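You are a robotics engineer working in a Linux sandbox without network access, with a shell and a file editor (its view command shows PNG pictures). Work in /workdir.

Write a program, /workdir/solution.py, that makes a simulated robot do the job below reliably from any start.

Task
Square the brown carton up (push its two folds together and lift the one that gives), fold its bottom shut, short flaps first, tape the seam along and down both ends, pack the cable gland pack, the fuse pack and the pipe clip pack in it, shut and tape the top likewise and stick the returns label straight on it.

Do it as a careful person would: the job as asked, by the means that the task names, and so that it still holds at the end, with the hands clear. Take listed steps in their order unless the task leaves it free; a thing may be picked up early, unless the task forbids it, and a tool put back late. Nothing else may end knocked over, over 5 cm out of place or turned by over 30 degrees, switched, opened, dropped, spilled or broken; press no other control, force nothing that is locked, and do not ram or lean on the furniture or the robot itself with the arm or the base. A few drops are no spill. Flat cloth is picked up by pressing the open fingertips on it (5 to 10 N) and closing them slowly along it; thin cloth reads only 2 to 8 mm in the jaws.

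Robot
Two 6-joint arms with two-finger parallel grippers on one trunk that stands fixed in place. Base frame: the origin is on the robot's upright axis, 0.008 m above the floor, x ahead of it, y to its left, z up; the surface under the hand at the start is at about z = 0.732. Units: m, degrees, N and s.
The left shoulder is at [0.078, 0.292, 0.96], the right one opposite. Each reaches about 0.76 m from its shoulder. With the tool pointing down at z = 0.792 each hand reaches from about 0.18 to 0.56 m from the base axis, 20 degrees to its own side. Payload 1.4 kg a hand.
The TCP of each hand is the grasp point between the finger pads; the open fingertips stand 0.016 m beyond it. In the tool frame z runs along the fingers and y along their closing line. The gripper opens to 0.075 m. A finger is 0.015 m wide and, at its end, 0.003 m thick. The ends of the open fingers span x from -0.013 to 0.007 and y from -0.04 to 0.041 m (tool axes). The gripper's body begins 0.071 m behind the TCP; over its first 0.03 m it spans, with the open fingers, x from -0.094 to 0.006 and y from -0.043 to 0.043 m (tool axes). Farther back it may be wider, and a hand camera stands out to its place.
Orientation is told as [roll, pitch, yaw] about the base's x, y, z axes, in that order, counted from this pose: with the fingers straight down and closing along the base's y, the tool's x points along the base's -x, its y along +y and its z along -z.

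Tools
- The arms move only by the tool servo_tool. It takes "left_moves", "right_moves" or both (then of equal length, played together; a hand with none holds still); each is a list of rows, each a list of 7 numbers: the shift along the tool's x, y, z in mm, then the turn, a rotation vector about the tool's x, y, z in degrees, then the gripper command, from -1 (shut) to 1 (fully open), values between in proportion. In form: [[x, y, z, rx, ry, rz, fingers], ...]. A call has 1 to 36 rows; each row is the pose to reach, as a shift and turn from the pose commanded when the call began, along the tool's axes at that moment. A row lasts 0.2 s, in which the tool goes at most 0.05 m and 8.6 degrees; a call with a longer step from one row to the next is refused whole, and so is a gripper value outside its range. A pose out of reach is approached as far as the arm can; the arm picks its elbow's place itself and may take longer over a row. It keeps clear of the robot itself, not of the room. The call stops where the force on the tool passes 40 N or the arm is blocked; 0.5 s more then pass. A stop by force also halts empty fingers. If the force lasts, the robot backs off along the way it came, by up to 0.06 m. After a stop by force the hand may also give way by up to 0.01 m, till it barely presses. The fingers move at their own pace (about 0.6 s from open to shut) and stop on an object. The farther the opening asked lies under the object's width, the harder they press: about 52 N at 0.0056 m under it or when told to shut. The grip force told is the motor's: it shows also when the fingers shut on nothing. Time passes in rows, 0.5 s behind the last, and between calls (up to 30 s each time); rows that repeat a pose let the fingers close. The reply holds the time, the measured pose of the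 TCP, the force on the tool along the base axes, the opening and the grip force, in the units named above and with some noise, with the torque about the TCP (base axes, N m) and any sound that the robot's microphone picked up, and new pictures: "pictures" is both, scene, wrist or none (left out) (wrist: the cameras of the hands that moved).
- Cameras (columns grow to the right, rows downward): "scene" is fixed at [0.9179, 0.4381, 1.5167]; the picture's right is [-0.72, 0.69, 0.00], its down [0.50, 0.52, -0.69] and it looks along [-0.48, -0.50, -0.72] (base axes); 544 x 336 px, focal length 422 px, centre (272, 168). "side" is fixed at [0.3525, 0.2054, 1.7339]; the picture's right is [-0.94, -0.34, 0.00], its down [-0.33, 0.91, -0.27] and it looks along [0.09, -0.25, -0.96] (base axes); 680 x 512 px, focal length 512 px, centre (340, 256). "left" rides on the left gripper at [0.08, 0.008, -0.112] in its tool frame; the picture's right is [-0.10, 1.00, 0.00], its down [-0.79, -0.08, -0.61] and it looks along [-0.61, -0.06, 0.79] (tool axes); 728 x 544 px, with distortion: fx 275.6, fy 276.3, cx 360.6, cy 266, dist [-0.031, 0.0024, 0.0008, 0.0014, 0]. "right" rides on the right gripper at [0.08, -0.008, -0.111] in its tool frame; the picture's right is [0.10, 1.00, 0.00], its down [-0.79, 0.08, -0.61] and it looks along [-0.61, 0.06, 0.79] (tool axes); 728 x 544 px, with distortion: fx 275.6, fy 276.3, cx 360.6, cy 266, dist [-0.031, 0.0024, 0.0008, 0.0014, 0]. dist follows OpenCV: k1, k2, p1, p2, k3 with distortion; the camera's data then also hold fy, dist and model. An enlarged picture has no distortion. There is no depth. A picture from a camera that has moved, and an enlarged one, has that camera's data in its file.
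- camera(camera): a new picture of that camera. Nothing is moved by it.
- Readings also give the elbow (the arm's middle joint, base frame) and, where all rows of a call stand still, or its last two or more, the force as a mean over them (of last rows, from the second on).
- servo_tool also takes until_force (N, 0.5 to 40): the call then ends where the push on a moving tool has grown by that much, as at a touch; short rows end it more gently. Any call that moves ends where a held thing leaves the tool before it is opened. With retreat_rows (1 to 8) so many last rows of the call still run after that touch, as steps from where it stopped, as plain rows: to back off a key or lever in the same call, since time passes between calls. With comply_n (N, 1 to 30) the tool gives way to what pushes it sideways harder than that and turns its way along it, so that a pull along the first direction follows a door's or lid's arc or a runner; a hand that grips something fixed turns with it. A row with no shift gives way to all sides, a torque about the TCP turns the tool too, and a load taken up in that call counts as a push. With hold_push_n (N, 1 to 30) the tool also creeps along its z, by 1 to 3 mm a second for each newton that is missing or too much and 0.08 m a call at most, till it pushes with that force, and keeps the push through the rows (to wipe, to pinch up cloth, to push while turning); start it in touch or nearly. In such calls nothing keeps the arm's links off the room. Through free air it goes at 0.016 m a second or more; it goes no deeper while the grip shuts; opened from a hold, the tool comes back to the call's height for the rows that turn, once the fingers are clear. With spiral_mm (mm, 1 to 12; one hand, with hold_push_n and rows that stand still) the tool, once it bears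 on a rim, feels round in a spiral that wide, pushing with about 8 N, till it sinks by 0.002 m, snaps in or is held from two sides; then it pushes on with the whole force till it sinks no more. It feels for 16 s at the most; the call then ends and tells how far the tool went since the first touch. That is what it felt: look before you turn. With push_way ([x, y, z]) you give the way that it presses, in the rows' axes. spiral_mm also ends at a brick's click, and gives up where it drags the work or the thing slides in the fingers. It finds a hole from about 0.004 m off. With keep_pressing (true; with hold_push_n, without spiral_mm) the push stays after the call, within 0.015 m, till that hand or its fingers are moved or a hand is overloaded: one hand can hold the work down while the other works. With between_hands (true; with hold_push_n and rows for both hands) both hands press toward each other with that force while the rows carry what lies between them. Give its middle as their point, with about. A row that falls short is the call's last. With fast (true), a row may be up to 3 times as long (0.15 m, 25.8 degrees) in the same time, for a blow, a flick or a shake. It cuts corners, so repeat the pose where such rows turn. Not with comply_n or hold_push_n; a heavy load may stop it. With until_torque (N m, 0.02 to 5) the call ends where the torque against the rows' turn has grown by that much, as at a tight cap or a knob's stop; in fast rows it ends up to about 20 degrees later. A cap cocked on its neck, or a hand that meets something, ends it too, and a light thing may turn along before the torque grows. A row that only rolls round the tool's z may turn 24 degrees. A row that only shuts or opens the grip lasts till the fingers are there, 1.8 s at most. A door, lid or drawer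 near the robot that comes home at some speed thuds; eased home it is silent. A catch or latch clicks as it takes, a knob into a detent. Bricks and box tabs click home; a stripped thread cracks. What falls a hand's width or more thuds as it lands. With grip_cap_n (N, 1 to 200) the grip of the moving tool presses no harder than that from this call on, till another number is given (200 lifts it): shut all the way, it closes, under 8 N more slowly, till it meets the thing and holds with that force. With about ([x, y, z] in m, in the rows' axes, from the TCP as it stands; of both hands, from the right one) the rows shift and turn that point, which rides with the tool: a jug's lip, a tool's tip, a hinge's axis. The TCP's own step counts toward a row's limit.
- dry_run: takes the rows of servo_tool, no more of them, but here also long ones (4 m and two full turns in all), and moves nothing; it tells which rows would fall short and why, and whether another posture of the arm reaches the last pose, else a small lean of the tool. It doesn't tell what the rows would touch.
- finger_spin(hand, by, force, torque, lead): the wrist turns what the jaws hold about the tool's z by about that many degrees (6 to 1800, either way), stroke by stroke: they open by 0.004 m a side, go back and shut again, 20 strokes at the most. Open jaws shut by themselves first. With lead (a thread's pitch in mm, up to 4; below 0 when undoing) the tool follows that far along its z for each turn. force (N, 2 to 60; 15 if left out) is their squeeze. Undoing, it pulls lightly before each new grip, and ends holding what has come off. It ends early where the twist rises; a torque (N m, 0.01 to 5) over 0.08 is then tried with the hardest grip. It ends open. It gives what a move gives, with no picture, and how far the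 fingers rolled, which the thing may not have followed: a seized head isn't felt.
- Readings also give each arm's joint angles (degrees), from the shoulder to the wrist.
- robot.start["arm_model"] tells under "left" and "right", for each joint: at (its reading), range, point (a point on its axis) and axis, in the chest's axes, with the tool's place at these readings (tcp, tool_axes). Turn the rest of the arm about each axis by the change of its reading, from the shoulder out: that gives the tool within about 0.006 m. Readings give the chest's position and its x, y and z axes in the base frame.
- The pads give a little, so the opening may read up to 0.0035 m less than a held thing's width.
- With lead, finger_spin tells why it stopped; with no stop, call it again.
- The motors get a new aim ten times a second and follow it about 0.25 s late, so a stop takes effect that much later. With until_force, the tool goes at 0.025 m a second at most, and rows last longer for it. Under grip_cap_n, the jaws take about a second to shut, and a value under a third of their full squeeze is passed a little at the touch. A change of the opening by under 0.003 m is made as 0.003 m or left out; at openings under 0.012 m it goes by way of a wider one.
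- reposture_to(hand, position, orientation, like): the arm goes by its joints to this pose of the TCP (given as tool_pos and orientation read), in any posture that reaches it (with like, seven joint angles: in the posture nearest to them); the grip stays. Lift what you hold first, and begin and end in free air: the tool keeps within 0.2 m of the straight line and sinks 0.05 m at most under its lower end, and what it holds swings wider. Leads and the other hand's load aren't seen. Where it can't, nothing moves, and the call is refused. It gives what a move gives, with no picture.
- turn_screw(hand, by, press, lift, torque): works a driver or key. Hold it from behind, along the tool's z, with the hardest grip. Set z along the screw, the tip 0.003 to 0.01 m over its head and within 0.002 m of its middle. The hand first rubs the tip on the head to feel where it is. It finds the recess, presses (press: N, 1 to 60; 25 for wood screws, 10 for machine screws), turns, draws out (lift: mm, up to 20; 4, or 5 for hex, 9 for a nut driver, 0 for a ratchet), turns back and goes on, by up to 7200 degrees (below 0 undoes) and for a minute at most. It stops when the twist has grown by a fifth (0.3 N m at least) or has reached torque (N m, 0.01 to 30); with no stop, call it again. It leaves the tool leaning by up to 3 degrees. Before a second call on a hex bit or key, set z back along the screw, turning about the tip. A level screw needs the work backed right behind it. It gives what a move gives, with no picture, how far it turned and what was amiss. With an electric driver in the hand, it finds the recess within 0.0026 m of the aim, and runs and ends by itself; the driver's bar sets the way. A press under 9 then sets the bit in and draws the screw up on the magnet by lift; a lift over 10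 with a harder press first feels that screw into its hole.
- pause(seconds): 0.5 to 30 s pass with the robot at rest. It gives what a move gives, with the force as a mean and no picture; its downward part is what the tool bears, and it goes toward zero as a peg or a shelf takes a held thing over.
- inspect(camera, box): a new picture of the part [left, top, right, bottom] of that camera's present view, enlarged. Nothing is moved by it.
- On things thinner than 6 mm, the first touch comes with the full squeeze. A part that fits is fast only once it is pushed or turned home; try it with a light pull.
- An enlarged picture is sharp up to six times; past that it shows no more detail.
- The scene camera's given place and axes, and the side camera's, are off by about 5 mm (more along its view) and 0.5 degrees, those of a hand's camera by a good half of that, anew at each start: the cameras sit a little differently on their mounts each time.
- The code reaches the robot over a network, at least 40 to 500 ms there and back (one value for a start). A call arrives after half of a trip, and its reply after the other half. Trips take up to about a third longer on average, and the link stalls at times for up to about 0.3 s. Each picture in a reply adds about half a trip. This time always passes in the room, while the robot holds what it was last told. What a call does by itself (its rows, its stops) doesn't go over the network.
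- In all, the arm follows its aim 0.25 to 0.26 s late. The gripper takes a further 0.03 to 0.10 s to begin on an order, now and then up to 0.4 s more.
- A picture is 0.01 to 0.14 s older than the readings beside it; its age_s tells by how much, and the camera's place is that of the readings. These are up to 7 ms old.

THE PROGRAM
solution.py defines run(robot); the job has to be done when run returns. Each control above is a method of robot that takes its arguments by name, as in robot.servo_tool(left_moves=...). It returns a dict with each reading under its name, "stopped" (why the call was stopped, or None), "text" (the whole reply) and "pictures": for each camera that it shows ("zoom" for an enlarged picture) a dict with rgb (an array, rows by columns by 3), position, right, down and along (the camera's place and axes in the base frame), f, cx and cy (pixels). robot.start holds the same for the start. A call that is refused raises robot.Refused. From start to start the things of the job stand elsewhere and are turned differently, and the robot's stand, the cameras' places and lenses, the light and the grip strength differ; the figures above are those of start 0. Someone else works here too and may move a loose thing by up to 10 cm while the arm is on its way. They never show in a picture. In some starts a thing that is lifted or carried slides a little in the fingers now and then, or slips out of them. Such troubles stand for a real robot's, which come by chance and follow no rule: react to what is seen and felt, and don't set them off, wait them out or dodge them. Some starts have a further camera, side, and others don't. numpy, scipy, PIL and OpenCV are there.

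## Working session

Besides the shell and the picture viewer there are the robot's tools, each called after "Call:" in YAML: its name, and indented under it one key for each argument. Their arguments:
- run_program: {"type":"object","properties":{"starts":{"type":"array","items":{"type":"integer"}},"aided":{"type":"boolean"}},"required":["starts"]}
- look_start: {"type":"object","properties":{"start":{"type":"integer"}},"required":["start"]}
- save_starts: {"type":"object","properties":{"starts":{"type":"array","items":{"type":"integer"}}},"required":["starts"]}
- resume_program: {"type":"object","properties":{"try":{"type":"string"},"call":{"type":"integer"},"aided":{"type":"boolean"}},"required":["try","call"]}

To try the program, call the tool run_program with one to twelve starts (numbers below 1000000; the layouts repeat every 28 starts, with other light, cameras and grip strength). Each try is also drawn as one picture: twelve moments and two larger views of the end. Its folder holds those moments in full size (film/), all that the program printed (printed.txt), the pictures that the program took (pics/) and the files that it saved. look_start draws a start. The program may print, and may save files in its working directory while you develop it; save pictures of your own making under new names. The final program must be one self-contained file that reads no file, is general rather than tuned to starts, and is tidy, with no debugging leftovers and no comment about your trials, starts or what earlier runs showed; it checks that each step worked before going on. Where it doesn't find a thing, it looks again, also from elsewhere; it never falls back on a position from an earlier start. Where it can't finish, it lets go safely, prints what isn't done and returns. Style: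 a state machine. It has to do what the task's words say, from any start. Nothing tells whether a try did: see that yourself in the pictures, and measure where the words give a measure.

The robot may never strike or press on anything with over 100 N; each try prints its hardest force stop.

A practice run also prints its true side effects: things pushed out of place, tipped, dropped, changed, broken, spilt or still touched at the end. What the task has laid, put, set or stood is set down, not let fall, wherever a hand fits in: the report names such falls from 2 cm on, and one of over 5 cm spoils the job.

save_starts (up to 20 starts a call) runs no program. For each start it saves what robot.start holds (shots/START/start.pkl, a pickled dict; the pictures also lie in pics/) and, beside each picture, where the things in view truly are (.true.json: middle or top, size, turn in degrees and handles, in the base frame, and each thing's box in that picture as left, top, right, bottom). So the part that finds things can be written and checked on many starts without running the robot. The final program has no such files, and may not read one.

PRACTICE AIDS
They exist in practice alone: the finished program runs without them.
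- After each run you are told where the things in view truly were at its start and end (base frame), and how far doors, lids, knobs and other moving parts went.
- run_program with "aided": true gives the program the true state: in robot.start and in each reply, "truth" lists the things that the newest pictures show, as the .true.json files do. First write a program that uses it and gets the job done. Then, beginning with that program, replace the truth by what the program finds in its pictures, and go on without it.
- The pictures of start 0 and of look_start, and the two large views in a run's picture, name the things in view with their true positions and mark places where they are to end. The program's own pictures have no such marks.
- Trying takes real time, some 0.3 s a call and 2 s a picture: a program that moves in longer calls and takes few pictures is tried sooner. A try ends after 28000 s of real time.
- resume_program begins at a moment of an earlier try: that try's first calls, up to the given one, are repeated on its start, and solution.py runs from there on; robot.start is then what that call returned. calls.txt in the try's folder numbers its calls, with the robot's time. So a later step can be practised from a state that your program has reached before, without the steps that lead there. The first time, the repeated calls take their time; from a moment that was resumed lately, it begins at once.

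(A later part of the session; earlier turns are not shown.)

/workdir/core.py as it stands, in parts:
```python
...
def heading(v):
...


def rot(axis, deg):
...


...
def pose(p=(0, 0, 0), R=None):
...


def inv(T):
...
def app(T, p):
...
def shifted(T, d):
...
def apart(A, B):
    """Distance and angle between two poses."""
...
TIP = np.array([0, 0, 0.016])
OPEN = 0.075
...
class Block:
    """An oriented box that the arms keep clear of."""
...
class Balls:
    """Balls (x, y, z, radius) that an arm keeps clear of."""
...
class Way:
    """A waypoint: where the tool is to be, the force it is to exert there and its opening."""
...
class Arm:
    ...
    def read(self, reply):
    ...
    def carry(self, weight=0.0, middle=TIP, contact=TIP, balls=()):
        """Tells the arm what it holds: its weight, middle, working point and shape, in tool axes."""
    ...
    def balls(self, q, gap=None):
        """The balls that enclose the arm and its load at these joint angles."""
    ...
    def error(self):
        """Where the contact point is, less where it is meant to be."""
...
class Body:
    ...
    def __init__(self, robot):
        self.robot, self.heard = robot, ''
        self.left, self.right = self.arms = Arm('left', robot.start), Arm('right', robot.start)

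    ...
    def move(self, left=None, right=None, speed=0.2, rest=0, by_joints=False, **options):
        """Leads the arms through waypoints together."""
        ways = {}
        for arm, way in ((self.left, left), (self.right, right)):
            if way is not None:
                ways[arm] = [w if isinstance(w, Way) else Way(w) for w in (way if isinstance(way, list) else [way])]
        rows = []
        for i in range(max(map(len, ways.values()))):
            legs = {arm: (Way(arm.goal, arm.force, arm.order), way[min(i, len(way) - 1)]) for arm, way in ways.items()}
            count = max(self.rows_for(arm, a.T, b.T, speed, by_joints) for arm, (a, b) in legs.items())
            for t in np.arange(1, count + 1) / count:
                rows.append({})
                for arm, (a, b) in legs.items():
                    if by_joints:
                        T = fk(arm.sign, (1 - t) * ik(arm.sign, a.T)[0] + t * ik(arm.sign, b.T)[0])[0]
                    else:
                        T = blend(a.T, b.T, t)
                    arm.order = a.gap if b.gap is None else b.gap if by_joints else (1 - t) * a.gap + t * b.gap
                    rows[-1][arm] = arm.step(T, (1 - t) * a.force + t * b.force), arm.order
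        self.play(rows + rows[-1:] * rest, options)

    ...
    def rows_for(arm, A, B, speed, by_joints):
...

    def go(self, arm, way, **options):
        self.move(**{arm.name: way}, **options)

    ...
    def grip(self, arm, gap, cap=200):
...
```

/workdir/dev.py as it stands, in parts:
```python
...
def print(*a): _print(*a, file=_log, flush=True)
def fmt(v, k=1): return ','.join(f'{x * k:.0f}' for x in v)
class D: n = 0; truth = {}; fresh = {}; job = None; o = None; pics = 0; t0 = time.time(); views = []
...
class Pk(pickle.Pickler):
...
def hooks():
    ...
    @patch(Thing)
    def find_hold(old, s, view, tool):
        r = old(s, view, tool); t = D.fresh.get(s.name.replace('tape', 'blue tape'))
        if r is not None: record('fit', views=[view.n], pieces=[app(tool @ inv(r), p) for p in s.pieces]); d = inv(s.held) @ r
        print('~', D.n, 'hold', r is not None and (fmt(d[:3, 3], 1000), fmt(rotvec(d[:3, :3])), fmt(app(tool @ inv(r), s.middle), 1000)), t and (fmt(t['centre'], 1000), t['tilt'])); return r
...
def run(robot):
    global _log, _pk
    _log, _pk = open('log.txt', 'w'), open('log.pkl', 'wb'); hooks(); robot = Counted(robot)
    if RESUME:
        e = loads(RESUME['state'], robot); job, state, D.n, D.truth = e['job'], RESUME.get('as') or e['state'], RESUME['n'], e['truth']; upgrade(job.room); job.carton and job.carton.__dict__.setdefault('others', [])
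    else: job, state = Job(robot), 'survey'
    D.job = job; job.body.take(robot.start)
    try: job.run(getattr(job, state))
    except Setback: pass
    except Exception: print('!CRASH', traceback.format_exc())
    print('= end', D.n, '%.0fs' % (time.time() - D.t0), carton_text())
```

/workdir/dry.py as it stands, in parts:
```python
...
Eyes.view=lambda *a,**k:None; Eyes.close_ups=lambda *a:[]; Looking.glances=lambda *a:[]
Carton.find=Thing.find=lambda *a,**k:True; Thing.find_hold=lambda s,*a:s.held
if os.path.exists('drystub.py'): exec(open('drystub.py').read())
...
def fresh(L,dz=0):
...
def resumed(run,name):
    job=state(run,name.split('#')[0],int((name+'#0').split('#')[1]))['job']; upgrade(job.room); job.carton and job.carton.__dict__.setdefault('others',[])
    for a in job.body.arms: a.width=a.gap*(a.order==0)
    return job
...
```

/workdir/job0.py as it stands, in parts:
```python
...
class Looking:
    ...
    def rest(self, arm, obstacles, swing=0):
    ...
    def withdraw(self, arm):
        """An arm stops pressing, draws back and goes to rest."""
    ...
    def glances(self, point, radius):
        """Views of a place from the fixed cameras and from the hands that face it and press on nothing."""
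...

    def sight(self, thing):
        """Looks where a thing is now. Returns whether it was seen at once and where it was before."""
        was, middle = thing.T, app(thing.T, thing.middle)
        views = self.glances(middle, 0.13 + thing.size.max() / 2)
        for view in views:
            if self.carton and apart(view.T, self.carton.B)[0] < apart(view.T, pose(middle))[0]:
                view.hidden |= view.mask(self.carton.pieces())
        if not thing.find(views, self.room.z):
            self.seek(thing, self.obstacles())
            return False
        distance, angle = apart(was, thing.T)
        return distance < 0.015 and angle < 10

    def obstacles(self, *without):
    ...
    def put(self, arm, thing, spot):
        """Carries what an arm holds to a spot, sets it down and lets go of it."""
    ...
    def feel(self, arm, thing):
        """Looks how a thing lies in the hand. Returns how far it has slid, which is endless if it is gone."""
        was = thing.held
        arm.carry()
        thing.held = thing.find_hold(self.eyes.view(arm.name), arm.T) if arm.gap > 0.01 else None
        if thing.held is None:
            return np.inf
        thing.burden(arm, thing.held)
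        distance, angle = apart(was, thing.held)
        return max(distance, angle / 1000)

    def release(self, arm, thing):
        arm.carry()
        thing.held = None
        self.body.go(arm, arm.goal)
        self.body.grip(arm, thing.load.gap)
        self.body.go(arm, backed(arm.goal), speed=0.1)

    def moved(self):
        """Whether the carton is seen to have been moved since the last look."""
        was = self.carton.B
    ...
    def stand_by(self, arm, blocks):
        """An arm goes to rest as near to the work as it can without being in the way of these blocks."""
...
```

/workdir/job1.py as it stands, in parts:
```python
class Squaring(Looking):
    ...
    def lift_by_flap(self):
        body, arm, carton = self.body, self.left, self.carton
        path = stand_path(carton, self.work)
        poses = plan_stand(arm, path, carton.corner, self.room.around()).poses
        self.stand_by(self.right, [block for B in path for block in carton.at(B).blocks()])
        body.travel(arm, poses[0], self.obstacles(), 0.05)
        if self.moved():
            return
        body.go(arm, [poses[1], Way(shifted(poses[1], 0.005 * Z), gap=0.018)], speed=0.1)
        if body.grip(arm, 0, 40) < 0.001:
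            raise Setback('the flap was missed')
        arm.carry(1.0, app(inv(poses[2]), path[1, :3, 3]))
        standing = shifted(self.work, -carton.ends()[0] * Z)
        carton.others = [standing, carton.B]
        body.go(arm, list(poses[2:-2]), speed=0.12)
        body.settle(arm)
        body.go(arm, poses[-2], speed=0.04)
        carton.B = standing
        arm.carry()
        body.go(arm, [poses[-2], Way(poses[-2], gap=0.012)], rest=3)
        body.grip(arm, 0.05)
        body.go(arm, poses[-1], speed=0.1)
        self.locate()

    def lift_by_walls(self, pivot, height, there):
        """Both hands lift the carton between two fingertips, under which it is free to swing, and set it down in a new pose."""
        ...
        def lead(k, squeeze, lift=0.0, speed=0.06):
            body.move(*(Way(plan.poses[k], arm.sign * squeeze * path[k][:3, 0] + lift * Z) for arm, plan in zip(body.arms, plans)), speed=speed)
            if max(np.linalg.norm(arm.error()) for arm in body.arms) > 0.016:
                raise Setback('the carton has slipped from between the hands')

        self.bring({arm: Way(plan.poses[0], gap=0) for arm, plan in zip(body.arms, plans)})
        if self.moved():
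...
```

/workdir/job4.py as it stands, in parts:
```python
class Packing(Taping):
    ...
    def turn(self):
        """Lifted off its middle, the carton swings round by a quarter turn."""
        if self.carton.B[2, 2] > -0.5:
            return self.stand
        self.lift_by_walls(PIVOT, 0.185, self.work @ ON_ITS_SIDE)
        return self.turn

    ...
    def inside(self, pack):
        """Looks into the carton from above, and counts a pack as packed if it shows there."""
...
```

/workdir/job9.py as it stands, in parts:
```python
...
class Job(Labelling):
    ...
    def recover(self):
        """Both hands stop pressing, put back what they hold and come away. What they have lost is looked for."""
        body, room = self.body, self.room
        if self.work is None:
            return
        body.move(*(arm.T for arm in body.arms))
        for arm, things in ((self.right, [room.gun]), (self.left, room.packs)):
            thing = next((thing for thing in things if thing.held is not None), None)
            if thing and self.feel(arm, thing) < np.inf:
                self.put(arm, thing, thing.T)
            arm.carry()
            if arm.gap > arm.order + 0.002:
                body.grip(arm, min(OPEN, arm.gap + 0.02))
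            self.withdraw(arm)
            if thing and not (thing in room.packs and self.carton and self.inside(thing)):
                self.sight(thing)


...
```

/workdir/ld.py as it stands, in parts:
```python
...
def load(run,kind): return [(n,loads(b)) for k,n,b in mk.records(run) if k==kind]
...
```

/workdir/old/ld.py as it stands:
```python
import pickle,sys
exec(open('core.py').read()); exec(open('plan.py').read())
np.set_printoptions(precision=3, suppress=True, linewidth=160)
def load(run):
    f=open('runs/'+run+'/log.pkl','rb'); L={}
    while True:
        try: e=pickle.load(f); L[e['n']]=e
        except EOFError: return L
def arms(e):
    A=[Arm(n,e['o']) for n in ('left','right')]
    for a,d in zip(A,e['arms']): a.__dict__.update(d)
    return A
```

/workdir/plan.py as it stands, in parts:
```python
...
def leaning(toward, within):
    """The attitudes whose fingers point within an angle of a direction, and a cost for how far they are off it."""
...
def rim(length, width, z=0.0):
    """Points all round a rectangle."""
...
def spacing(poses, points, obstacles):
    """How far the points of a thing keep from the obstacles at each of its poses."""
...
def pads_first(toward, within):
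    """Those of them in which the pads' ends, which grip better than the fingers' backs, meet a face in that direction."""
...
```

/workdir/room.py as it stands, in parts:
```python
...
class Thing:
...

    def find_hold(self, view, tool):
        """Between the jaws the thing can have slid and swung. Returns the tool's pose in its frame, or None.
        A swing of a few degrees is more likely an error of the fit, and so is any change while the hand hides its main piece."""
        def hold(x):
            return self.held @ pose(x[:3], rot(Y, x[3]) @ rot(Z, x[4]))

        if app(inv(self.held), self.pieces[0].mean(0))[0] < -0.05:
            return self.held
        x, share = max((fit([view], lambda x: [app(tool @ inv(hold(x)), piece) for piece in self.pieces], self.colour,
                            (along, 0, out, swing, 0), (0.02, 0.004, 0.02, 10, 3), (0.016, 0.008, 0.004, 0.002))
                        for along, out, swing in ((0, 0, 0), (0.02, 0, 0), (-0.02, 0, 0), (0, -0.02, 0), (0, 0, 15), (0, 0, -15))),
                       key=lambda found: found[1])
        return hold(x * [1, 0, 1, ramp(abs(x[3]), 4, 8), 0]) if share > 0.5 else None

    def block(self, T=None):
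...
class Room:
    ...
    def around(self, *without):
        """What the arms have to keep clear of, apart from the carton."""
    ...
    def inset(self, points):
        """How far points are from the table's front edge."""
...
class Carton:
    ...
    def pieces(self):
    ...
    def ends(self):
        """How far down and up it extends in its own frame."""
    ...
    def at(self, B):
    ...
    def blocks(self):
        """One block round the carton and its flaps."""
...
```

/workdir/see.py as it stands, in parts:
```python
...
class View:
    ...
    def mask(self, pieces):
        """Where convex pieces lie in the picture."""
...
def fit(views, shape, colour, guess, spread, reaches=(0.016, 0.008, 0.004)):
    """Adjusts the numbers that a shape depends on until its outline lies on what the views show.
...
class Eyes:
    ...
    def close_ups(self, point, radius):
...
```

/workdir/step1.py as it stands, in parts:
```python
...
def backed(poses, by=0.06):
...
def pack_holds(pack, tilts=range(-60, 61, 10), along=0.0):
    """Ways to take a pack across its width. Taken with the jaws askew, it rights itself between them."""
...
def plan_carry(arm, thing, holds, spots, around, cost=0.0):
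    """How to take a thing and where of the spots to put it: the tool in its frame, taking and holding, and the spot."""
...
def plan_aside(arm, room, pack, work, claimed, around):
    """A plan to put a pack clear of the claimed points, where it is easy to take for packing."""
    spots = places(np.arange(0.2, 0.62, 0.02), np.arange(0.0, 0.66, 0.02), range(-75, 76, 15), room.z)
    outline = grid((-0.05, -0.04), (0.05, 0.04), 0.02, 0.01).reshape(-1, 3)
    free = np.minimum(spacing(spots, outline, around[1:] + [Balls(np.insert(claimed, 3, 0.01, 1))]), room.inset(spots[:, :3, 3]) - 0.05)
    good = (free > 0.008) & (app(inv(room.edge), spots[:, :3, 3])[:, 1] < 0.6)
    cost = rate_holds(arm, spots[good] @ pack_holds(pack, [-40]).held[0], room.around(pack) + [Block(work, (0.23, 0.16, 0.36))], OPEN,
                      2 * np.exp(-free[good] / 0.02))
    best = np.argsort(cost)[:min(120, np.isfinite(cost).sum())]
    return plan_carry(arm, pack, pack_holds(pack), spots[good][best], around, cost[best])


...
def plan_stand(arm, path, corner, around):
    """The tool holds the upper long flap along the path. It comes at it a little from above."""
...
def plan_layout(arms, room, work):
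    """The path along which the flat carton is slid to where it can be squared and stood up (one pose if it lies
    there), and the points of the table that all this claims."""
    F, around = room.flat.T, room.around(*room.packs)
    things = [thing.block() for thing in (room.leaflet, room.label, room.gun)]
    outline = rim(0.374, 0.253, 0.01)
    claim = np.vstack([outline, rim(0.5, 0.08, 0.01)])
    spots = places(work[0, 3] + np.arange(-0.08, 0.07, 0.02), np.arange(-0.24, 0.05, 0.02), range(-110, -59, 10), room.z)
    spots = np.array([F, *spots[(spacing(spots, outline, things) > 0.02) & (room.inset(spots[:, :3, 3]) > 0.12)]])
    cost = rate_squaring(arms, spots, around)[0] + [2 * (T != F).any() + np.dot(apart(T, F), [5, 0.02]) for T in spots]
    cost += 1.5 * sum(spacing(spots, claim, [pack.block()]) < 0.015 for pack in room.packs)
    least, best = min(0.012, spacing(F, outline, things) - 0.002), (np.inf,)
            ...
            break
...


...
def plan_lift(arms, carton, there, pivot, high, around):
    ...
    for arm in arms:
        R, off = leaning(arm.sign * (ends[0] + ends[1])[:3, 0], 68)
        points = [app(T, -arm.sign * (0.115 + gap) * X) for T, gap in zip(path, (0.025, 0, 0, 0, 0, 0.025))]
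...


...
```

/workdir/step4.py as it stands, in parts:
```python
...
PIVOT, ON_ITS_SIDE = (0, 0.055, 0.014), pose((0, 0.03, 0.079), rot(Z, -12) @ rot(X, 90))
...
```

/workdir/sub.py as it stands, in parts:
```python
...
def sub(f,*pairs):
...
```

```bash
cd /workdir && python3 - <<'E'
from sub import *
sub('step1.py', "    return plan_carry(arm, pack, pack_holds(pack), spots[good][best], around, cost[best])",
"""    spots = np.concatenate([spots[good][best] @ pose(R=rot(Z, turn)) for turn in (0, 180)])
    return plan_carry(arm, pack, pack_holds(pack), spots, around, np.tile(cost[best], 2))""",
"    things = [thing.block() for thing in (room.leaflet, room.label, room.gun)]\n    outline = rim(0.374, 0.253, 0.01)\n",
"    things = [thing.block() for thing in (room.leaflet, room.label, room.gun)]\n    outline, overhang = rim(0.374, 0.253, 0.01), [Block(room.label.T, (0.076, 0.114, 1))]\n",
"""    spots = np.array([F, *spots[(spacing(spots, outline, things) > 0.02) & (room.inset(spots[:, :3, 3]) > 0.12)]])
""", """    free = np.minimum(spacing(spots, outline, things), spacing(spots, outline, overhang))
    spots = np.array([F, *spots[(free > 0.02) & (room.inset(spots[:, :3, 3]) > 0.12)]])
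""",
"R, off = leaning(arm.sign * (ends[0] + ends[1])[:3, 0], 68)", "R, off = pads_first(arm.sign * (3 * ends[0] + ends[1])[:3, 0], 68)")
sub('core.py', """        self.robot, self.heard = robot, ''
""", """        self.robot, self.heard, self.trail = robot, '', []
""", """            count = max(self.rows_for(arm, a.T, b.T, speed, by_joints) for arm, (a, b) in legs.items())
""", """            count = max(self.rows_for(arm, a.T, b.T, speed, by_joints) for arm, (a, b) in legs.items())
            self.trail.append({arm: None if by_joints else Way(arm.goal, gap=arm.order) for arm in ways})
""")
sub('job9.py', """        body.move(*(arm.T for arm in body.arms))
        for arm, things in ((self.right, [room.gun]), (self.left, room.packs)):
            thing = next((thing for thing in things if thing.held is not None), None)
            if thing and self.feel(arm, thing) < np.inf:
                self.put(arm, thing, thing.T)
            arm.carry()
            if arm.gap > arm.order + 0.002:
                body.grip(arm, min(OPEN, arm.gap + 0.02))
            self.withdraw(arm)
            if thing and not (thing in room.packs and self.carton and self.inside(thing)):
                self.sight(thing)
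""", """        body.move(*(arm.goal for arm in body.arms))
        thing = next((thing for thing in [room.gun] + room.packs if thing.held is not None), None)
        arm = self.right if thing is room.gun else self.left
        if thing is not room.gun:
            self.retrace()
        if thing and self.feel(arm, thing) < np.inf:
            self.put(arm, thing, thing.T)
        self.retrace()
        if thing and not (thing in room.packs and self.carton and self.inside(thing)):
            self.sight(thing)

    def retrace(self):
        \"\"\"The hands go back the way they came since they were last in free air, and from there to rest.\"\"\"
        body, busy = self.body, list(self.body.arms)
        for step in body.trail[::-1]:
            for arm in [arm for arm in busy if step.get(arm, 0) is None]:
                busy.remove(arm)
                if arm.order:
                    arm.carry()
                self.rest(arm, self.obstacles())
            ways = {arm.name: step[arm] for arm in busy if arm in step}
            if ways:
                body.move(**ways, speed=0.08)
""")
sub('job0.py', """        self.body.grip(arm, thing.load.gap)
        self.body.go(arm, backed(arm.goal), speed=0.1)
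""", """        self.body.grip(arm, thing.load.gap)
        back = backed(arm.goal)
        self.body.go(arm, [back, shifted(back, max(0, self.room.z + thing.size[2] + 0.02 - app(back, TIP)[2]) * Z)], speed=0.1)
        self.body.clear(arm)
""", """        thing.held = thing.find_hold(self.eyes.view(arm.name), arm.T) if arm.gap > 0.01 else None
""", """        thing.held = None
        if arm.gap > 0.01 > arm.order:
            views = self.eyes.close_ups(app(arm.T @ inv(was), thing.middle), 0.04 + thing.size.max() / 2)
            thing.held = thing.find_hold(self.unscreened(views, arm.T[:3, 3]) + [self.eyes.view(arm.name)], arm.T, was)
""", """        views = self.glances(middle, 0.13 + thing.size.max() / 2)
        for view in views:
            if self.carton and apart(view.T, self.carton.B)[0] < apart(view.T, pose(middle))[0]:
                view.hidden |= view.mask(self.carton.pieces())
""", """        views = self.unscreened(self.glances(middle, 0.13 + thing.size.max() / 2), middle)
""", """    def sight(self, thing):
""", """    def unscreened(self, views, point):
        \"\"\"Hides the carton in those views in which it stands before a point.\"\"\"
        for view in views:
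            if self.carton and apart(view.T, self.carton.B)[0] < apart(view.T, pose(point))[0]:
                view.hidden |= view.mask(self.carton.pieces())
        return views

    def sight(self, thing):
""")
sub('core.py', """    def go(self, arm, way, **options):
""", """    def clear(self, *arms):
        \"\"\"Notes that these arms are in free air.\"\"\"
        self.trail.append(dict.fromkeys(arms))

    def go(self, arm, way, **options):
""")
sub('room.py', "def find_hold(self, view, tool):", "def find_hold(self, views, tool, held):",
"return self.held @ pose(x[:3], rot(Y, x[3]) @ rot(Z, x[4]))", "return held @ pose(x[:3], rot(Y, x[3]) @ rot(Z, x[4]))",
"""        if app(inv(self.held), self.pieces[0].mean(0))[0] < -0.05:
            return self.held
""", """        if app(inv(held), self.pieces[0].mean(0))[0] < -0.05:
            return held
""", "fit([view], lambda x: [app(tool", "fit(views, lambda x: [app(tool")
sub('dev.py', """    def find_hold(old, s, view, tool):
        r = old(s, view, tool);""", """    def find_hold(old, s, views, tool, held):
        r = old(s, views, tool, held);""", "views=[view.n], pieces=[app(tool @ inv(r), p) for p in s.pieces]); d = inv(s.held) @ r", "views=[v.n for v in views], pieces=[app(tool @ inv(r), p) for p in s.pieces]); d = inv(held) @ r",
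"    D.job = job;", "    job.body.__dict__.setdefault('trail', [dict.fromkeys(job.body.arms)]); D.job = job;")
sub('dry.py', "Thing.find_hold=lambda s,*a:s.held", "Thing.find_hold=lambda s,*a:a[2]", "    for a in job.body.arms: a.width", "    job.body.__dict__.setdefault('trail',[])\n    for a in job.body.arms: a.width")
sub('job1.py', """        poses = plan_stand(arm, path, carton.corner, self.room.around()).poses
        self.stand_by(self.right, [block for B in path for block in carton.at(B).blocks()])
""", """        poses, balls, _ = plan_stand(arm, path, carton.corner, self.room.around())
        self.stand_by(self.right, [Balls(balls.reshape(-1, 4))] + [block for B in path for block in carton.at(B).blocks()])
""", """            if max(np.linalg.norm(arm.error()) for arm in body.arms) > 0.016:
""", """            if max(np.linalg.norm(arm.error()) for arm in body.arms) > 0.016:
                body.move(*(shifted(arm.goal, -0.03 * arm.sign * path[k][:3, 0]) for arm in body.arms), speed=speed)
                body.clear(*body.arms)
""")
sub('job4.py', """        if self.carton.B[2, 2] > -0.5:
            return self.stand
        self.lift_by_walls(PIVOT, 0.185, self.work @ ON_ITS_SIDE)
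""", """        distance, angle = apart(self.carton.B, self.work @ ON_ITS_SIDE)
        if distance < 0.035 and angle < 12:
            return self.stand
        self.lift_by_walls(PIVOT, 0.185 if angle > 60 else 0.16, self.work @ ON_ITS_SIDE)
""")
E
sed -n 76,256p see.py | grep -v '^$'; python3 dry.py 094_start57 arrange; ./da 27,1,3,6
```

```text
                    'light': lambda: g / 6}[name]().astype(np.float32)
            if name in ('red', 'yellow', 'green'):
                patches = cv2.morphologyEx(np.uint8(like > 0.5), cv2.MORPH_CLOSE, np.ones((5, 5)))
                filled = np.zeros_like(like)
                for patch in cv2.findContours(patches, cv2.RETR_EXTERNAL, cv2.CHAIN_APPROX_SIMPLE)[0]:
                    cv2.fillConvexPoly(filled, cv2.convexHull(patch), 1)
                like = np.maximum(like, filled * ramp(self.rgb.min(-1), 70, 100))
            self.colours[name] = like
        return self.colours[name]
    def read(self, colour, points):
        """How much of a colour shows at rows of points, and which of them are in sight."""
        px = self.project(points)
        seen = sample(self.hidden, px, 1) == 0
        return sample(self.colour(colour), px) * seen, seen
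    def project(self, points):
        p = app(inv(self.T), points)
        return (p[..., :2] / np.maximum(p[..., 2:], 0.002) * self.f + self.centre).clip(-20000, 20000)
    def rays(self, px):
        """The directions, in the camera's axes, in which it sees pixels."""
        xy = (px - self.centre) / self.f
        return np.concatenate([xy, np.ones_like(xy[..., :1])], -1)
    def mask(self, pieces):
        """Where convex pieces lie in the picture."""
        mask = np.zeros(self.hidden.shape, np.uint8)
        for piece in pieces:
            cv2.fillConvexPoly(mask, cv2.convexHull(self.project(piece).round().astype(np.int32)), 1)
        return mask
    def outline(self, pieces, step):
        """Points on the outline of convex pieces, their outward normals in the picture, and the corners
        they lie between."""
        corners = np.concatenate(pieces)
        px = self.project(corners)
        ahead = app(inv(self.T), corners)[:, 2] > 0.02
        first, found, hulls = 0, [], []
        for piece in pieces:
            hull = first + cv2.convexHull(px[first:first + len(piece)].astype(np.float32), returnPoints=False)[:, 0]
            first += len(piece)
            hulls.append(px[hull])
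            for i, j in zip(hull, np.roll(hull, -1)):
                count = round(np.linalg.norm(corners[i] - corners[j]) / step - 0.2) * int(ahead[i] and ahead[j])
                found += [(i, j, (k + 0.5) / count) for k in range(count)]
        i, j, t = np.reshape(found, (-1, 3)).T
        i, j, t = i.astype(int), j.astype(int), t[:, None]
        def outward(a, b):
            return (b - a)[:, ::-1] * [1, -1] / (np.linalg.norm(b - a, axis=1, keepdims=True) + 1e-9)
        points, normals = corners[i] * (1 - t) + corners[j] * t, outward(px[i], px[j])
        beside = self.project(points) + np.multiply.outer([0.4, 3], normals)
        free = np.ones(len(points), bool)
        for hull in hulls:
            sides = outward(hull, np.roll(hull, -1, 0))
            free &= ((beside @ sides.T - dot(hull, sides)).max(-1) > 0).all(0)
        return points[free], normals[free], np.column_stack([i, j])[free]
    def edges(self, pieces, colour, reach):
        """Looks across the outline for where the thing's colour ends. Returns the rays to these places,
        the corners they belong between, and how many places could be looked at."""
        points, normals, ends = self.outline(pieces, 0.006)
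        if not len(points):
            return np.zeros((0, 3)), ends, 0
        px = self.project(points)
        half = int(reach * self.f[0] / np.linalg.norm(points.mean(0) - self.T[:3, 3])) + 6
        lines = px[:, None] + np.arange(-half, half + 1)[:, None] * normals[:, None]
        hidden = sample(self.hidden, lines, 1) > 0
        seen = ~hidden[:, half - 3:half + 4].any(1)
        drop = cv2.filter2D(sample(self.colour(colour), lines), -1, np.array([[1, 1, 1, 0, -1, -1, -1]]) / 3)
        drop[cv2.dilate(np.uint8(hidden), np.ones((1, 7))) > 0] = 0
        best = 4 + (drop - 0.2 * np.abs(np.linspace(-1, 1, 2 * half + 1)))[:, 4:-4].argmax(1)
        rows = np.arange(len(px))
        near = best[:, None] + np.arange(-2, 3)
        change = np.abs(np.gradient(sample(self.rgb, lines), axis=1)).sum(-1)[rows[:, None], near] ** 4 + 1e-9
        offset = (change * near).sum(1) / change.sum(1) - half
        good = seen & (drop[rows, best] > 0.3)
        return self.rays(px + offset[:, None] * normals)[good], ends[good], seen.sum()
def misses(camera, corners, rays, ends):
    """How far rays from a camera pass by the edges between corners."""
    a, b = np.moveaxis(app(inv(camera), corners)[ends], 1, 0)
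    normal = cross(a, b)
    return (dot(normal, rays) / np.linalg.norm(normal, axis=1) / np.linalg.norm(rays, axis=1)
            * np.linalg.norm(a + b, axis=1) / 2)
def fit(views, shape, colour, guess, spread, reaches=(0.016, 0.008, 0.004)):
    """Adjusts the numbers that a shape depends on until its outline lies on what the views show.
    Returns them with the share of the outline that agrees."""
    x = guess = np.array(guess, float)
    for reach in reaches:
        pieces = shape(x)
        found = [view.edges(pieces, colour, reach) for view in views]
        def off(x):
            corners = np.concatenate(shape(x))
            return np.concatenate([misses(view.T, corners, *seen[:2]) for view, seen in zip(views, found)])
        x = least_squares(lambda x: np.r_[np.arcsinh(off(x) * 6 / reach), (x - guess) / spread], x,
                          x_scale=spread, max_nfev=8).x
    return x, (np.abs(off(x)) < 0.65 * reach).sum() / max(30, sum(seen[2] for seen in found))
def place(x, z):
    return pose((x[0], x[1], z), rot(Z, x[2]))
def search(views, pieces, colour, middle, radius, step, yaws):
    """Tries places round a middle. Returns how well the best of them suits the views, and its x, y and yaw."""
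    spots = grid(middle - radius, middle + radius, step, middle[2]).reshape(-1, 1, 3)
    best = (-1, 0, 0, 0)
    for yaw in yaws:
        total, count = np.zeros(len(spots)), np.zeros(len(spots))
        placed = [app(pose(middle, rot(Z, yaw)), piece) for piece in pieces]
        for view in views:
            points, normals, _ = view.outline(placed, 1.2 * step)
            if len(points):
                across = 0.75 * step * normals @ view.T[:3, :2].T
                (inner, a), (outer, b) = (view.read(colour, points + d + spots - middle) for d in (-across, across))
                total += ((inner - outer) * (a & b)).sum(1)
                count += (a & b).sum(1)
        score = total / np.maximum(count, 0.6 * count.max() + 5)
        best = max(best, (score.max(), *spots[score.argmax(), 0, :2], yaw))
    return best[0], np.array(best[1:])
def patches(views, colour, low, high, z, size, count=3):
    """The places at a height where most views show a patch of a colour and size."""
    spots = grid(np.subtract(low, size), np.add(high, size), 0.01, z)
    amount, seen = np.sum([view.read(colour, spots) for view in views], 0)
    share = amount / np.maximum(seen, 1 + len(views) / 6)
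    share = cv2.GaussianBlur(share, (0, 0), 25 * size) - cv2.GaussianBlur(share, (0, 0), 70 * size)
    share[((spots[..., :2] < low) | (spots[..., :2] > high)).any(-1)] = -1
    found, top = [], share.max()
    while len(found) < count and share.max() > max(0.01, 0.5 * top):
        found.append(spots.reshape(-1, 3)[share.argmax()])
        share[np.linalg.norm(spots - found[-1], axis=-1) < 0.8 * size] = -1
    return found
class Eyes:
    """The cameras, with what is known about their colour cast and how they sit on their mounts."""
    def __init__(self, body):
        self.body = body
        pictures = body.robot.start['pictures']
        self.fixed = {name: dict(pictures[name], rgb=np.shape(pictures[name]['rgb']))
                      for name in ('scene', 'side') if name in pictures}
        self.tones = {name: () for name in pictures}
        self.mounts = {name: pose() for name in pictures}
    def view(self, camera, box=None):
        if box is None:
            picture = self.body.take(self.body.robot.camera(camera=camera))['pictures'][camera]
        else:
            picture = self.body.take(self.body.robot.inspect(camera=camera, box=box))['pictures']['zoom']
        view = View(picture, *self.tones[camera])
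        for arm in self.body.arms:
            if arm.name == camera:
                view.T = arm.T @ inv(arm.told) @ view.T
        view.T = view.T @ self.mounts[camera]
        for arm in self.body.arms:
            view.hide(arm.balls(arm.q))
        view.hide(SHELF)
        return view
    def close_up(self, camera, point, radius):
        """An enlarged view of a place from a fixed camera, or None if it lies outside its picture."""
        data = self.fixed[camera]
        way = np.subtract(point, data['position'])
        scale = data['f'] / (way @ data['along'])
        middle = np.array([data['cx'] + scale * (way @ data['right']), data['cy'] + scale * (way @ data['down'])])
        low, high = (np.clip(middle + s * scale * radius, 0, data['rgb'][1::-1]).astype(int) for s in (-1, 1))
        return self.view(camera, [*low.tolist(), *high.tolist()]) if (high - low > scale * radius).all() else None
    def close_ups(self, point, radius):
        return [view for view in (self.close_up(camera, point, radius) for camera in self.fixed) if view]
arrange SETBACK the left arm cannot reach put_aside>slide>plan_slide 1s asidec asidef slide1
27 turn the right arm has no room lift_by_walls>plan_lift 3s st0:1.9;1 st0:1.2 st1:1.2;3 st0:2.4 st1:1.4;6 st0:1.1 st1:1.2;
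```

```bash
cd /workdir && cat > t2.py <<'E'
import sys; sys.argv=sys.argv[:1]
exec(open('dry.py').read())
def show(room): print([(fmt(t.T[:2,3],1000),round(heading(t.T[:,0]))) for t in [room.flat,room.gun,room.label]+room.packs], 'edge %.0f'%heading(room.edge[:,0]))
for s in (57,59,62):
    show(resumed('094_start%d'%s,'arrange').room); show(fresh(s%28).room)
E
python3 t2.py; ls shots | tr '\n' ' '; grep -l lay.pkl *.py old/*.py
```

```text
[('391,-288', -111), ('276,-618', -33), ('680,-5', -121), ('507,-13', 166), ('603,131', 54), ('661,-187', 135)] edge -41
[('549,-169', -66), ('697,-482', 10), ('557,235', -76), ('437,109', -149), ('403,278', -82), ('676,97', 1)] edge -1
[('484,-313', -118), ('481,-622', 7), ('581,71', -93), ('473,129', 16), ('454,24', 92), ('305,-87', 91)] edge -2
[('489,-311', -118), ('489,-619', 7), ('585,75', -93), ('476,131', 18), ('457,26', -88), ('309,-86', -89)] edge -2
[('256,-193', -140), ('238,-504', -9), ('619,-69', -108), ('382,104', 100), ('617,130', 71), ('491,45', 93)] edge -37
[('497,-126', -94), ('704,-359', 35), ('668,221', -63), ('375,173', -36), ('522,359', -63), ('494,211', -42)] edge 2
0 1 10 11 12 13 14 15 16 17 18 19 2 20 21 22 23 24 25 26 27 28 29 3 30 31 4 5 6 7 8 9 dry.py
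lay.py
```

```bash
cd /workdir && cat lay.py; cat > t2.py <<'E'
import json,glob
def tr(s):
    T={}
    for f in glob.glob('shots/%d/pics/*.true.json'%s):
        j=json.load(open(f))
        for t in (j if isinstance(j,list) else j['things']): T[t['name']]=t
    return T
if __name__=='__main__':
  S=sorted(int(d.split('/')[1]) for d in glob.glob('shots/*'))
  for L in range(28):
    print(L,' '.join('%d:%.0f,%.0f,%.0f'%(s,1000*c['centre'][0],1000*c['centre'][1],c['yaw']) for s in S if s%28==L for c in [tr(s)['brown carton']]),end=' | ')
E
python3 t2.py
```

```text
exec(open('ld.py').read()); import json
L={}
for s in range(28):
    T={t['name']:t for f in glob.glob(f'shots/{s}/pics/*.true.json') for t in json.load(open(f))['things']}
    d=pickle.load(open(f'shots/{s}/start.pkl','rb')); r=Room(); A=[Arm(n,d) for n in ('left','right')]; r.z=z=T['fuse pack']['foot_top_z'][0]
    if 'brown carton' not in T:
        a,b=(np.array(T['brown carton %s wall'%k]['centre']) for k in ('left','back')); T['brown carton']=dict(centre=[*(a+(b-a)*35/185)[:2],z+.002],yaw=heading(b-a))
    x0=exact(T); r.flat.T=place(x0,z); placed=app(r.flat.T,r.flat.pieces); V=[]
    for c,p in d['pictures'].items():
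        v=View(p)
        for a in A: v.hide(a.balls(a.q))
        v.hide(SHELF); v.balance(app(r.flat.T,cuboid((.3,.18,0))))
        x,sh=fit([v],lambda x:app(v.T@nudge(x)@inv(v.T),placed),'brown',np.zeros(6),[.01]*3+[3]*3,(.04,.02,.008,.004))
        if sh>.6: v.T=v.T@inv(nudge(x))
        if sh>.6 or c in('scene','side'): V.append(v)
    r.find_edge(V)
    for th in [r.label]+r.packs: th.T=true_pose(th.name,T)
    for th in (r.gun,r.leaflet): th.find(V,z,0.0)
    L[s]=r; f=lambda t:fmt(t[:2,3],100)+',%.0f'%heading(t[:,0])
    print(s,'%.0f/%.0f'%(-100*r.inset([0,-.12,0])/r.edge[0,0],heading(r.edge[:,0])),f(r.gun.T)*(s==16),end='; ')
    if 0: print(s,'flat',f(r.flat.T),'gun',f(r.gun.T),'leaf',f(r.leaflet.T),'label',f(r.label.T),'edge %.0f/%.0f'%(-100*r.inset([0,-.12,0])/r.edge[0,0],heading(r.edge[:,0])),'in',fmt([r.inset(t.T[:3,3]) for t in (r.flat,r.gun,r.leaflet,r.label)],100))
open('lay.pkl','wb').write(dumps(L))
0 0:435,-124,-12 28:435,-124,-12 | 1 1:519,-100,-66 29:519,-100,-66 | 2 2:430,-155,-107 30:430,-155,-107 | 3 3:524,-245,-117 31:574,-247,-118 | 4 4:506,-135,-99 | 5 5:491,-109,-91 | 6 6:503,-51,-94 | 7 7:401,-127,-62 | 8 8:317,-51,-118 | 9 9:472,92,-62 | 10 10:444,-120,-86 | 11 11:489,-15,-92 | 12 12:357,-14,-67 | 13 13:429,-75,-61 | 14 14:459,-199,-82 | 15 15:476,-80,-91 | 16 16:505,-146,-111 | 17 17:468,28,-73 | Traceback (most recent call last):
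  File "/workdir/t2.py", line 11, in <module>
    print(L,' '.join('%d:%.0f,%.0f,%.0f'%(s,1000*c['centre'][0],1000*c['centre'][1],c['yaw']) for s in S if s%28==L for c in [tr(s)['brown carton']]),end=' | ')
            ~~~~~~~~^^^^^^^^^^^^^^^^^^^^^^^^^^^^^^^^^^^^^^^^^^^^^^^^^^^^^^^^^^^^^^^^^^^^^^^^^^^^^^^^^^^^^^^^^^^^^^^^^^^^^^^^^^^^^^^^^^^^^^^^^^^^^^^^^
  File "/workdir/t2.py", line 11, in <genexpr>
    print(L,' '.join('%d:%.0f,%.0f,%.0f'%(s,1000*c['centre'][0],1000*c['centre'][1],c['yaw']) for s in S if s%28==L for c in [tr(s)['brown carton']]),end=' | ')
                                                                                                                              ~~~~~^^^^^^^^^^^^^^^^
KeyError: 'brown carton'
```

Call:
save_starts:
  starts: [85,113,141,169,197,225,87,115,143,171,55,83,111,139,90,118,146,28001,28003,28027]

```text
shots/85: start.pkl, pics/000_scene.true.json, pics/000_right.true.json, pics/000_left.true.json, pics/000_side.true.json
shots/113: start.pkl, pics/000_scene.true.json, pics/000_right.true.json, pics/000_left.true.json, pics/000_side.true.json
shots/141: start.pkl, pics/000_scene.true.json, pics/000_right.true.json, pics/000_left.true.json, pics/000_side.true.json
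shots/169: start.pkl, pics/000_scene.true.json, pics/000_right.true.json, pics/000_left.true.json, pics/000_side.true.json
shots/197: start.pkl, pics/000_scene.true.json, pics/000_right.true.json, pics/000_left.true.json, pics/000_side.true.json
shots/225: start.pkl, pics/000_scene.true.json, pics/000_right.true.json, pics/000_left.true.json, pics/000_side.true.json
shots/87: start.pkl, pics/000_scene.true.json, pics/000_right.true.json, pics/000_left.true.json, pics/000_side.true.json
shots/115: start.pkl, pics/000_scene.true.json, pics/000_right.true.json, pics/000_left.true.json, pics/000_side.true.json
shots/143: start.pkl, pics/000_scene.true.json, pics/000_right.true.json, pics/000_left.true.json, pics/000_side.true.json
shots/171: start.pkl, pics/000_scene.true.json, pics/000_right.true.json, pics/000_left.true.json, pics/000_side.true.json
shots/55: start.pkl, pics/000_scene.true.json, pics/000_right.true.json, pics/000_left.true.json, pics/000_side.true.json
shots/83: start.pkl, pics/000_scene.true.json, pics/000_right.true.json, pics/000_left.true.json, pics/000_side.true.json
shots/111: start.pkl, pics/000_scene.true.json, pics/000_right.true.json, pics/000_left.true.json, pics/000_side.true.json
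shots/139: start.pkl, pics/000_scene.true.json, pics/000_right.true.json, pics/000_left.true.json, pics/000_side.true.json
shots/90: start.pkl, pics/000_scene.true.json, pics/000_right.true.json, pics/000_left.true.json, pics/000_side.true.json
shots/118: start.pkl, pics/000_scene.true.json, pics/000_right.true.json, pics/000_left.true.json, pics/000_side.true.json
shots/146: start.pkl, pics/000_scene.true.json, pics/000_right.true.json, pics/000_left.true.json, pics/000_side.true.json
shots/28001: start.pkl, pics/000_scene.true.json, pics/000_right.true.json, pics/000_left.true.json, pics/000_side.true.json
shots/28003: start.pkl, pics/000_scene.true.json, pics/000_right.true.json, pics/000_left.true.json, pics/000_side.true.json
shots/28027: start.pkl, pics/000_scene.true.json, pics/000_right.true.json, pics/000_left.true.json, pics/000_side.true.json
```

```bash
cd /workdir && cat > tr.py <<'E'
import json,glob,sys
def tr(s): return {t['name']:t for f in glob.glob(f'shots/{s}/pics/*.true.json') for t in json.load(open(f))['things']}
S=sorted(int(d.split('/')[1]) for d in glob.glob('shots/*'))
if __name__=='__main__':
  for L in map(int,sys.argv[1:]):
    print(L,' '.join('%d:%.0f,%.0f,%.0f'%(s,1000*c['centre'][0],1000*c['centre'][1],c['yaw']) for s in S if s%28==L for c in [tr(s)['brown carton']]))
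E
python3 tr.py 1 3 6 27
```

```text
1 1:519,-100,-66 29:519,-100,-66 85:420,-215,-111 113:519,-100,-66 141:519,-100,-66 169:519,-100,-66 197:519,-100,-66 225:519,-100,-66 28001:519,-100,-66
3 3:524,-245,-117 31:574,-247,-118 87:524,-245,-117 115:574,-247,-117 143:524,-245,-117 171:524,-245,-117 28003:524,-245,-118
6 6:503,-51,-94 90:315,-141,-139 118:315,-141,-139 146:503,-51,-94
27 27:542,-238,-95 55:493,-226,-95 83:493,-226,-95 111:493,-226,-95 139:542,-238,-95 28027:493,-226,-95
```

Call:
save_starts:
  starts: [280,282,284,285,287,288,289,290,291,292,293,294,295,296,297,298,299,300,301,302]

```text
shots/280: start.pkl, pics/000_scene.true.json, pics/000_right.true.json, pics/000_left.true.json, pics/000_side.true.json
shots/282: start.pkl, pics/000_scene.true.json, pics/000_right.true.json, pics/000_left.true.json, pics/000_side.true.json
shots/284: start.pkl, pics/000_scene.true.json, pics/000_right.true.json, pics/000_left.true.json, pics/000_side.true.json
shots/285: start.pkl, pics/000_scene.true.json, pics/000_right.true.json, pics/000_left.true.json, pics/000_side.true.json
shots/287: start.pkl, pics/000_scene.true.json, pics/000_right.true.json, pics/000_left.true.json, pics/000_side.true.json
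shots/288: start.pkl, pics/000_scene.true.json, pics/000_right.true.json, pics/000_left.true.json, pics/000_side.true.json
shots/289: start.pkl, pics/000_scene.true.json, pics/000_right.true.json, pics/000_left.true.json, pics/000_side.true.json
shots/290: start.pkl, pics/000_scene.true.json, pics/000_right.true.json, pics/000_left.true.json, pics/000_side.true.json
shots/291: start.pkl, pics/000_scene.true.json, pics/000_right.true.json, pics/000_left.true.json, pics/000_side.true.json
shots/292: start.pkl, pics/000_scene.true.json, pics/000_right.true.json, pics/000_left.true.json, pics/000_side.true.json
shots/293: start.pkl, pics/000_scene.true.json, pics/000_right.true.json, pics/000_left.true.json, pics/000_side.true.json
shots/294: start.pkl, pics/000_scene.true.json, pics/000_right.true.json, pics/000_left.true.json, pics/000_side.true.json
shots/295: start.pkl, pics/000_scene.true.json, pics/000_right.true.json, pics/000_left.true.json, pics/000_side.true.json
shots/296: start.pkl, pics/000_scene.true.json, pics/000_right.true.json, pics/000_left.true.json, pics/000_side.true.json
shots/297: start.pkl, pics/000_scene.true.json, pics/000_right.true.json, pics/000_left.true.json, pics/000_side.true.json
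shots/298: start.pkl, pics/000_scene.true.json, pics/000_right.true.json, pics/000_left.true.json, pics/000_side.true.json
shots/299: start.pkl, pics/000_scene.true.json, pics/000_right.true.json, pics/000_left.true.json, pics/000_side.true.json
shots/300: start.pkl, pics/000_scene.true.json, pics/000_right.true.json, pics/000_left.true.json, pics/000_side.true.json
shots/301: start.pkl, pics/000_scene.true.json, pics/000_right.true.json, pics/000_left.true.json, pics/000_side.true.json
shots/302: start.pkl, pics/000_scene.true.json, pics/000_right.true.json, pics/000_left.true.json, pics/000_side.true.json
```

Call:
save_starts:
  starts: [303,304,305,306,308,310,312,313,315,316,317,318,319,320,321,322,323,324,325,326]

```text
shots/303: start.pkl, pics/000_scene.true.json, pics/000_right.true.json, pics/000_left.true.json, pics/000_side.true.json
shots/304: start.pkl, pics/000_scene.true.json, pics/000_right.true.json, pics/000_left.true.json, pics/000_side.true.json
shots/305: start.pkl, pics/000_scene.true.json, pics/000_right.true.json, pics/000_left.true.json, pics/000_side.true.json
shots/306: start.pkl, pics/000_scene.true.json, pics/000_right.true.json, pics/000_left.true.json, pics/000_side.true.json
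shots/308: start.pkl, pics/000_scene.true.json, pics/000_right.true.json, pics/000_left.true.json, pics/000_side.true.json
shots/310: start.pkl, pics/000_scene.true.json, pics/000_right.true.json, pics/000_left.true.json, pics/000_side.true.json
shots/312: start.pkl, pics/000_scene.true.json, pics/000_right.true.json, pics/000_left.true.json, pics/000_side.true.json
shots/313: start.pkl, pics/000_scene.true.json, pics/000_right.true.json, pics/000_left.true.json, pics/000_side.true.json
shots/315: start.pkl, pics/000_scene.true.json, pics/000_right.true.json, pics/000_left.true.json, pics/000_side.true.json
shots/316: start.pkl, pics/000_scene.true.json, pics/000_right.true.json, pics/000_left.true.json, pics/000_side.true.json
shots/317: start.pkl, pics/000_scene.true.json, pics/000_right.true.json, pics/000_left.true.json, pics/000_side.true.json
shots/318: start.pkl, pics/000_scene.true.json, pics/000_right.true.json, pics/000_left.true.json, pics/000_side.true.json
shots/319: start.pkl, pics/000_scene.true.json, pics/000_right.true.json, pics/000_left.true.json, pics/000_side.true.json
shots/320: start.pkl, pics/000_scene.true.json, pics/000_right.true.json, pics/000_left.true.json, pics/000_side.true.json
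shots/321: start.pkl, pics/000_scene.true.json, pics/000_right.true.json, pics/000_left.true.json, pics/000_side.true.json
shots/322: start.pkl, pics/000_scene.true.json, pics/000_right.true.json, pics/000_left.true.json, pics/000_side.true.json
shots/323: start.pkl, pics/000_scene.true.json, pics/000_right.true.json, pics/000_left.true.json, pics/000_side.true.json
shots/324: start.pkl, pics/000_scene.true.json, pics/000_right.true.json, pics/000_left.true.json, pics/000_side.true.json
shots/325: start.pkl, pics/000_scene.true.json, pics/000_right.true.json, pics/000_left.true.json, pics/000_side.true.json
shots/326: start.pkl, pics/000_scene.true.json, pics/000_right.true.json, pics/000_left.true.json, pics/000_side.true.json
```

Call:
save_starts:
  starts: [327,328,329,330,331,332,333,334,336,338,340,341,343,344,345,346,347,348,349,350]

```text
shots/327: start.pkl, pics/000_scene.true.json, pics/000_right.true.json, pics/000_left.true.json, pics/000_side.true.json
shots/328: start.pkl, pics/000_scene.true.json, pics/000_right.true.json, pics/000_left.true.json, pics/000_side.true.json
shots/329: start.pkl, pics/000_scene.true.json, pics/000_right.true.json, pics/000_left.true.json, pics/000_side.true.json
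shots/330: start.pkl, pics/000_scene.true.json, pics/000_right.true.json, pics/000_left.true.json, pics/000_side.true.json
shots/331: start.pkl, pics/000_scene.true.json, pics/000_right.true.json, pics/000_left.true.json, pics/000_side.true.json
shots/332: start.pkl, pics/000_scene.true.json, pics/000_right.true.json, pics/000_left.true.json, pics/000_side.true.json
shots/333: start.pkl, pics/000_scene.true.json, pics/000_right.true.json, pics/000_left.true.json, pics/000_side.true.json
shots/334: start.pkl, pics/000_scene.true.json, pics/000_right.true.json, pics/000_left.true.json, pics/000_side.true.json
shots/336: start.pkl, pics/000_scene.true.json, pics/000_right.true.json, pics/000_left.true.json, pics/000_side.true.json
shots/338: start.pkl, pics/000_scene.true.json, pics/000_right.true.json, pics/000_left.true.json, pics/000_side.true.json
shots/340: start.pkl, pics/000_scene.true.json, pics/000_right.true.json, pics/000_left.true.json, pics/000_side.true.json
shots/341: start.pkl, pics/000_scene.true.json, pics/000_right.true.json, pics/000_left.true.json, pics/000_side.true.json
shots/343: start.pkl, pics/000_scene.true.json, pics/000_right.true.json, pics/000_left.true.json, pics/000_side.true.json
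shots/344: start.pkl, pics/000_scene.true.json, pics/000_right.true.json, pics/000_left.true.json, pics/000_side.true.json
shots/345: start.pkl, pics/000_scene.true.json, pics/000_right.true.json, pics/000_left.true.json, pics/000_side.true.json
shots/346: start.pkl, pics/000_scene.true.json, pics/000_right.true.json, pics/000_left.true.json, pics/000_side.true.json
shots/347: start.pkl, pics/000_scene.true.json, pics/000_right.true.json, pics/000_left.true.json, pics/000_side.true.json
shots/348: start.pkl, pics/000_scene.true.json, pics/000_right.true.json, pics/000_left.true.json, pics/000_side.true.json
shots/349: start.pkl, pics/000_scene.true.json, pics/000_right.true.json, pics/000_left.true.json, pics/000_side.true.json
shots/350: start.pkl, pics/000_scene.true.json, pics/000_right.true.json, pics/000_left.true.json, pics/000_side.true.json
```

```bash
cd /workdir && cat > tr.py <<'E'
import json,glob,sys,numpy as np
def tr(s): return {t['name']:t for f in glob.glob(f'shots/{s}/pics/*.true.json') for t in json.load(open(f))['things']}
S=sorted(int(d.split('/')[1]) for d in glob.glob('shots/*'))
def variants(L):
    V=[]
    for s in S:
        if s%28==L:
            T=tr(s)
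            for v in V:
                if all(np.abs(np.subtract(T[k]['centre'],v[0][k]['centre'])[:2]).max()<.01 for k in T if k in v[0] and 'centre' in T[k]): v.append(s); break
            else: V.append([T,s])
    return V
if __name__=='__main__':
  for L in range(28):
    print(L,' '.join('%dx%d:%.0f,%.0f,%.0f'%(v[1],len(v)-1,100*c['centre'][0],100*c['centre'][1],c.get('yaw',0)) for v in variants(L) for c in [v[0].get('brown carton') or v[0]['brown carton left wall']]),end=' | ')
E
python3 tr.py
```

```text
0 0x5:44,-12,-12 | 1 1x8:52,-10,-66 85x1:42,-22,-111 | 2 2x5:43,-16,-107 | 3 3x5:52,-24,-117 31x2:57,-25,-118 | 4 4x4:51,-14,-99 | 5 5x4:49,-11,-91 | 6 6x2:50,-5,-94 90x2:32,-14,-139 | 7 7x4:40,-13,-62 | 8 8x4:32,-5,-118 | 9 9x4:47,9,-62 | 10 10x3:44,-12,-86 290x1:60,-16,-86 | 11 11x4:49,-2,-92 | 12 12x4:36,-1,-67 | 13 13x3:43,-8,-61 321x1:37,-19,-106 | 14 14x3:46,-20,-82 294x1:34,-12,-127 | 15 15x2:48,-8,-91 323x1:36,-14,-136 | 16 16x3:50,-15,-111 | 17 17x3:47,3,-73 | 18 18x3:48,-8,0 | 19 19x3:48,-11,-93 | 20 20x3:44,-2,-68 | 21 21x3:40,-0,-69 | 22 22x3:39,2,-83 | 23 23x3:54,8,-111 | 24 24x1:45,-15,-105 304x2:39,-24,-105 | 25 25x3:39,-16,-102 | 26 26x3:38,-16,-8 | 27 27x2:54,-24,-95 55x4:49,-23,-95 | 
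```

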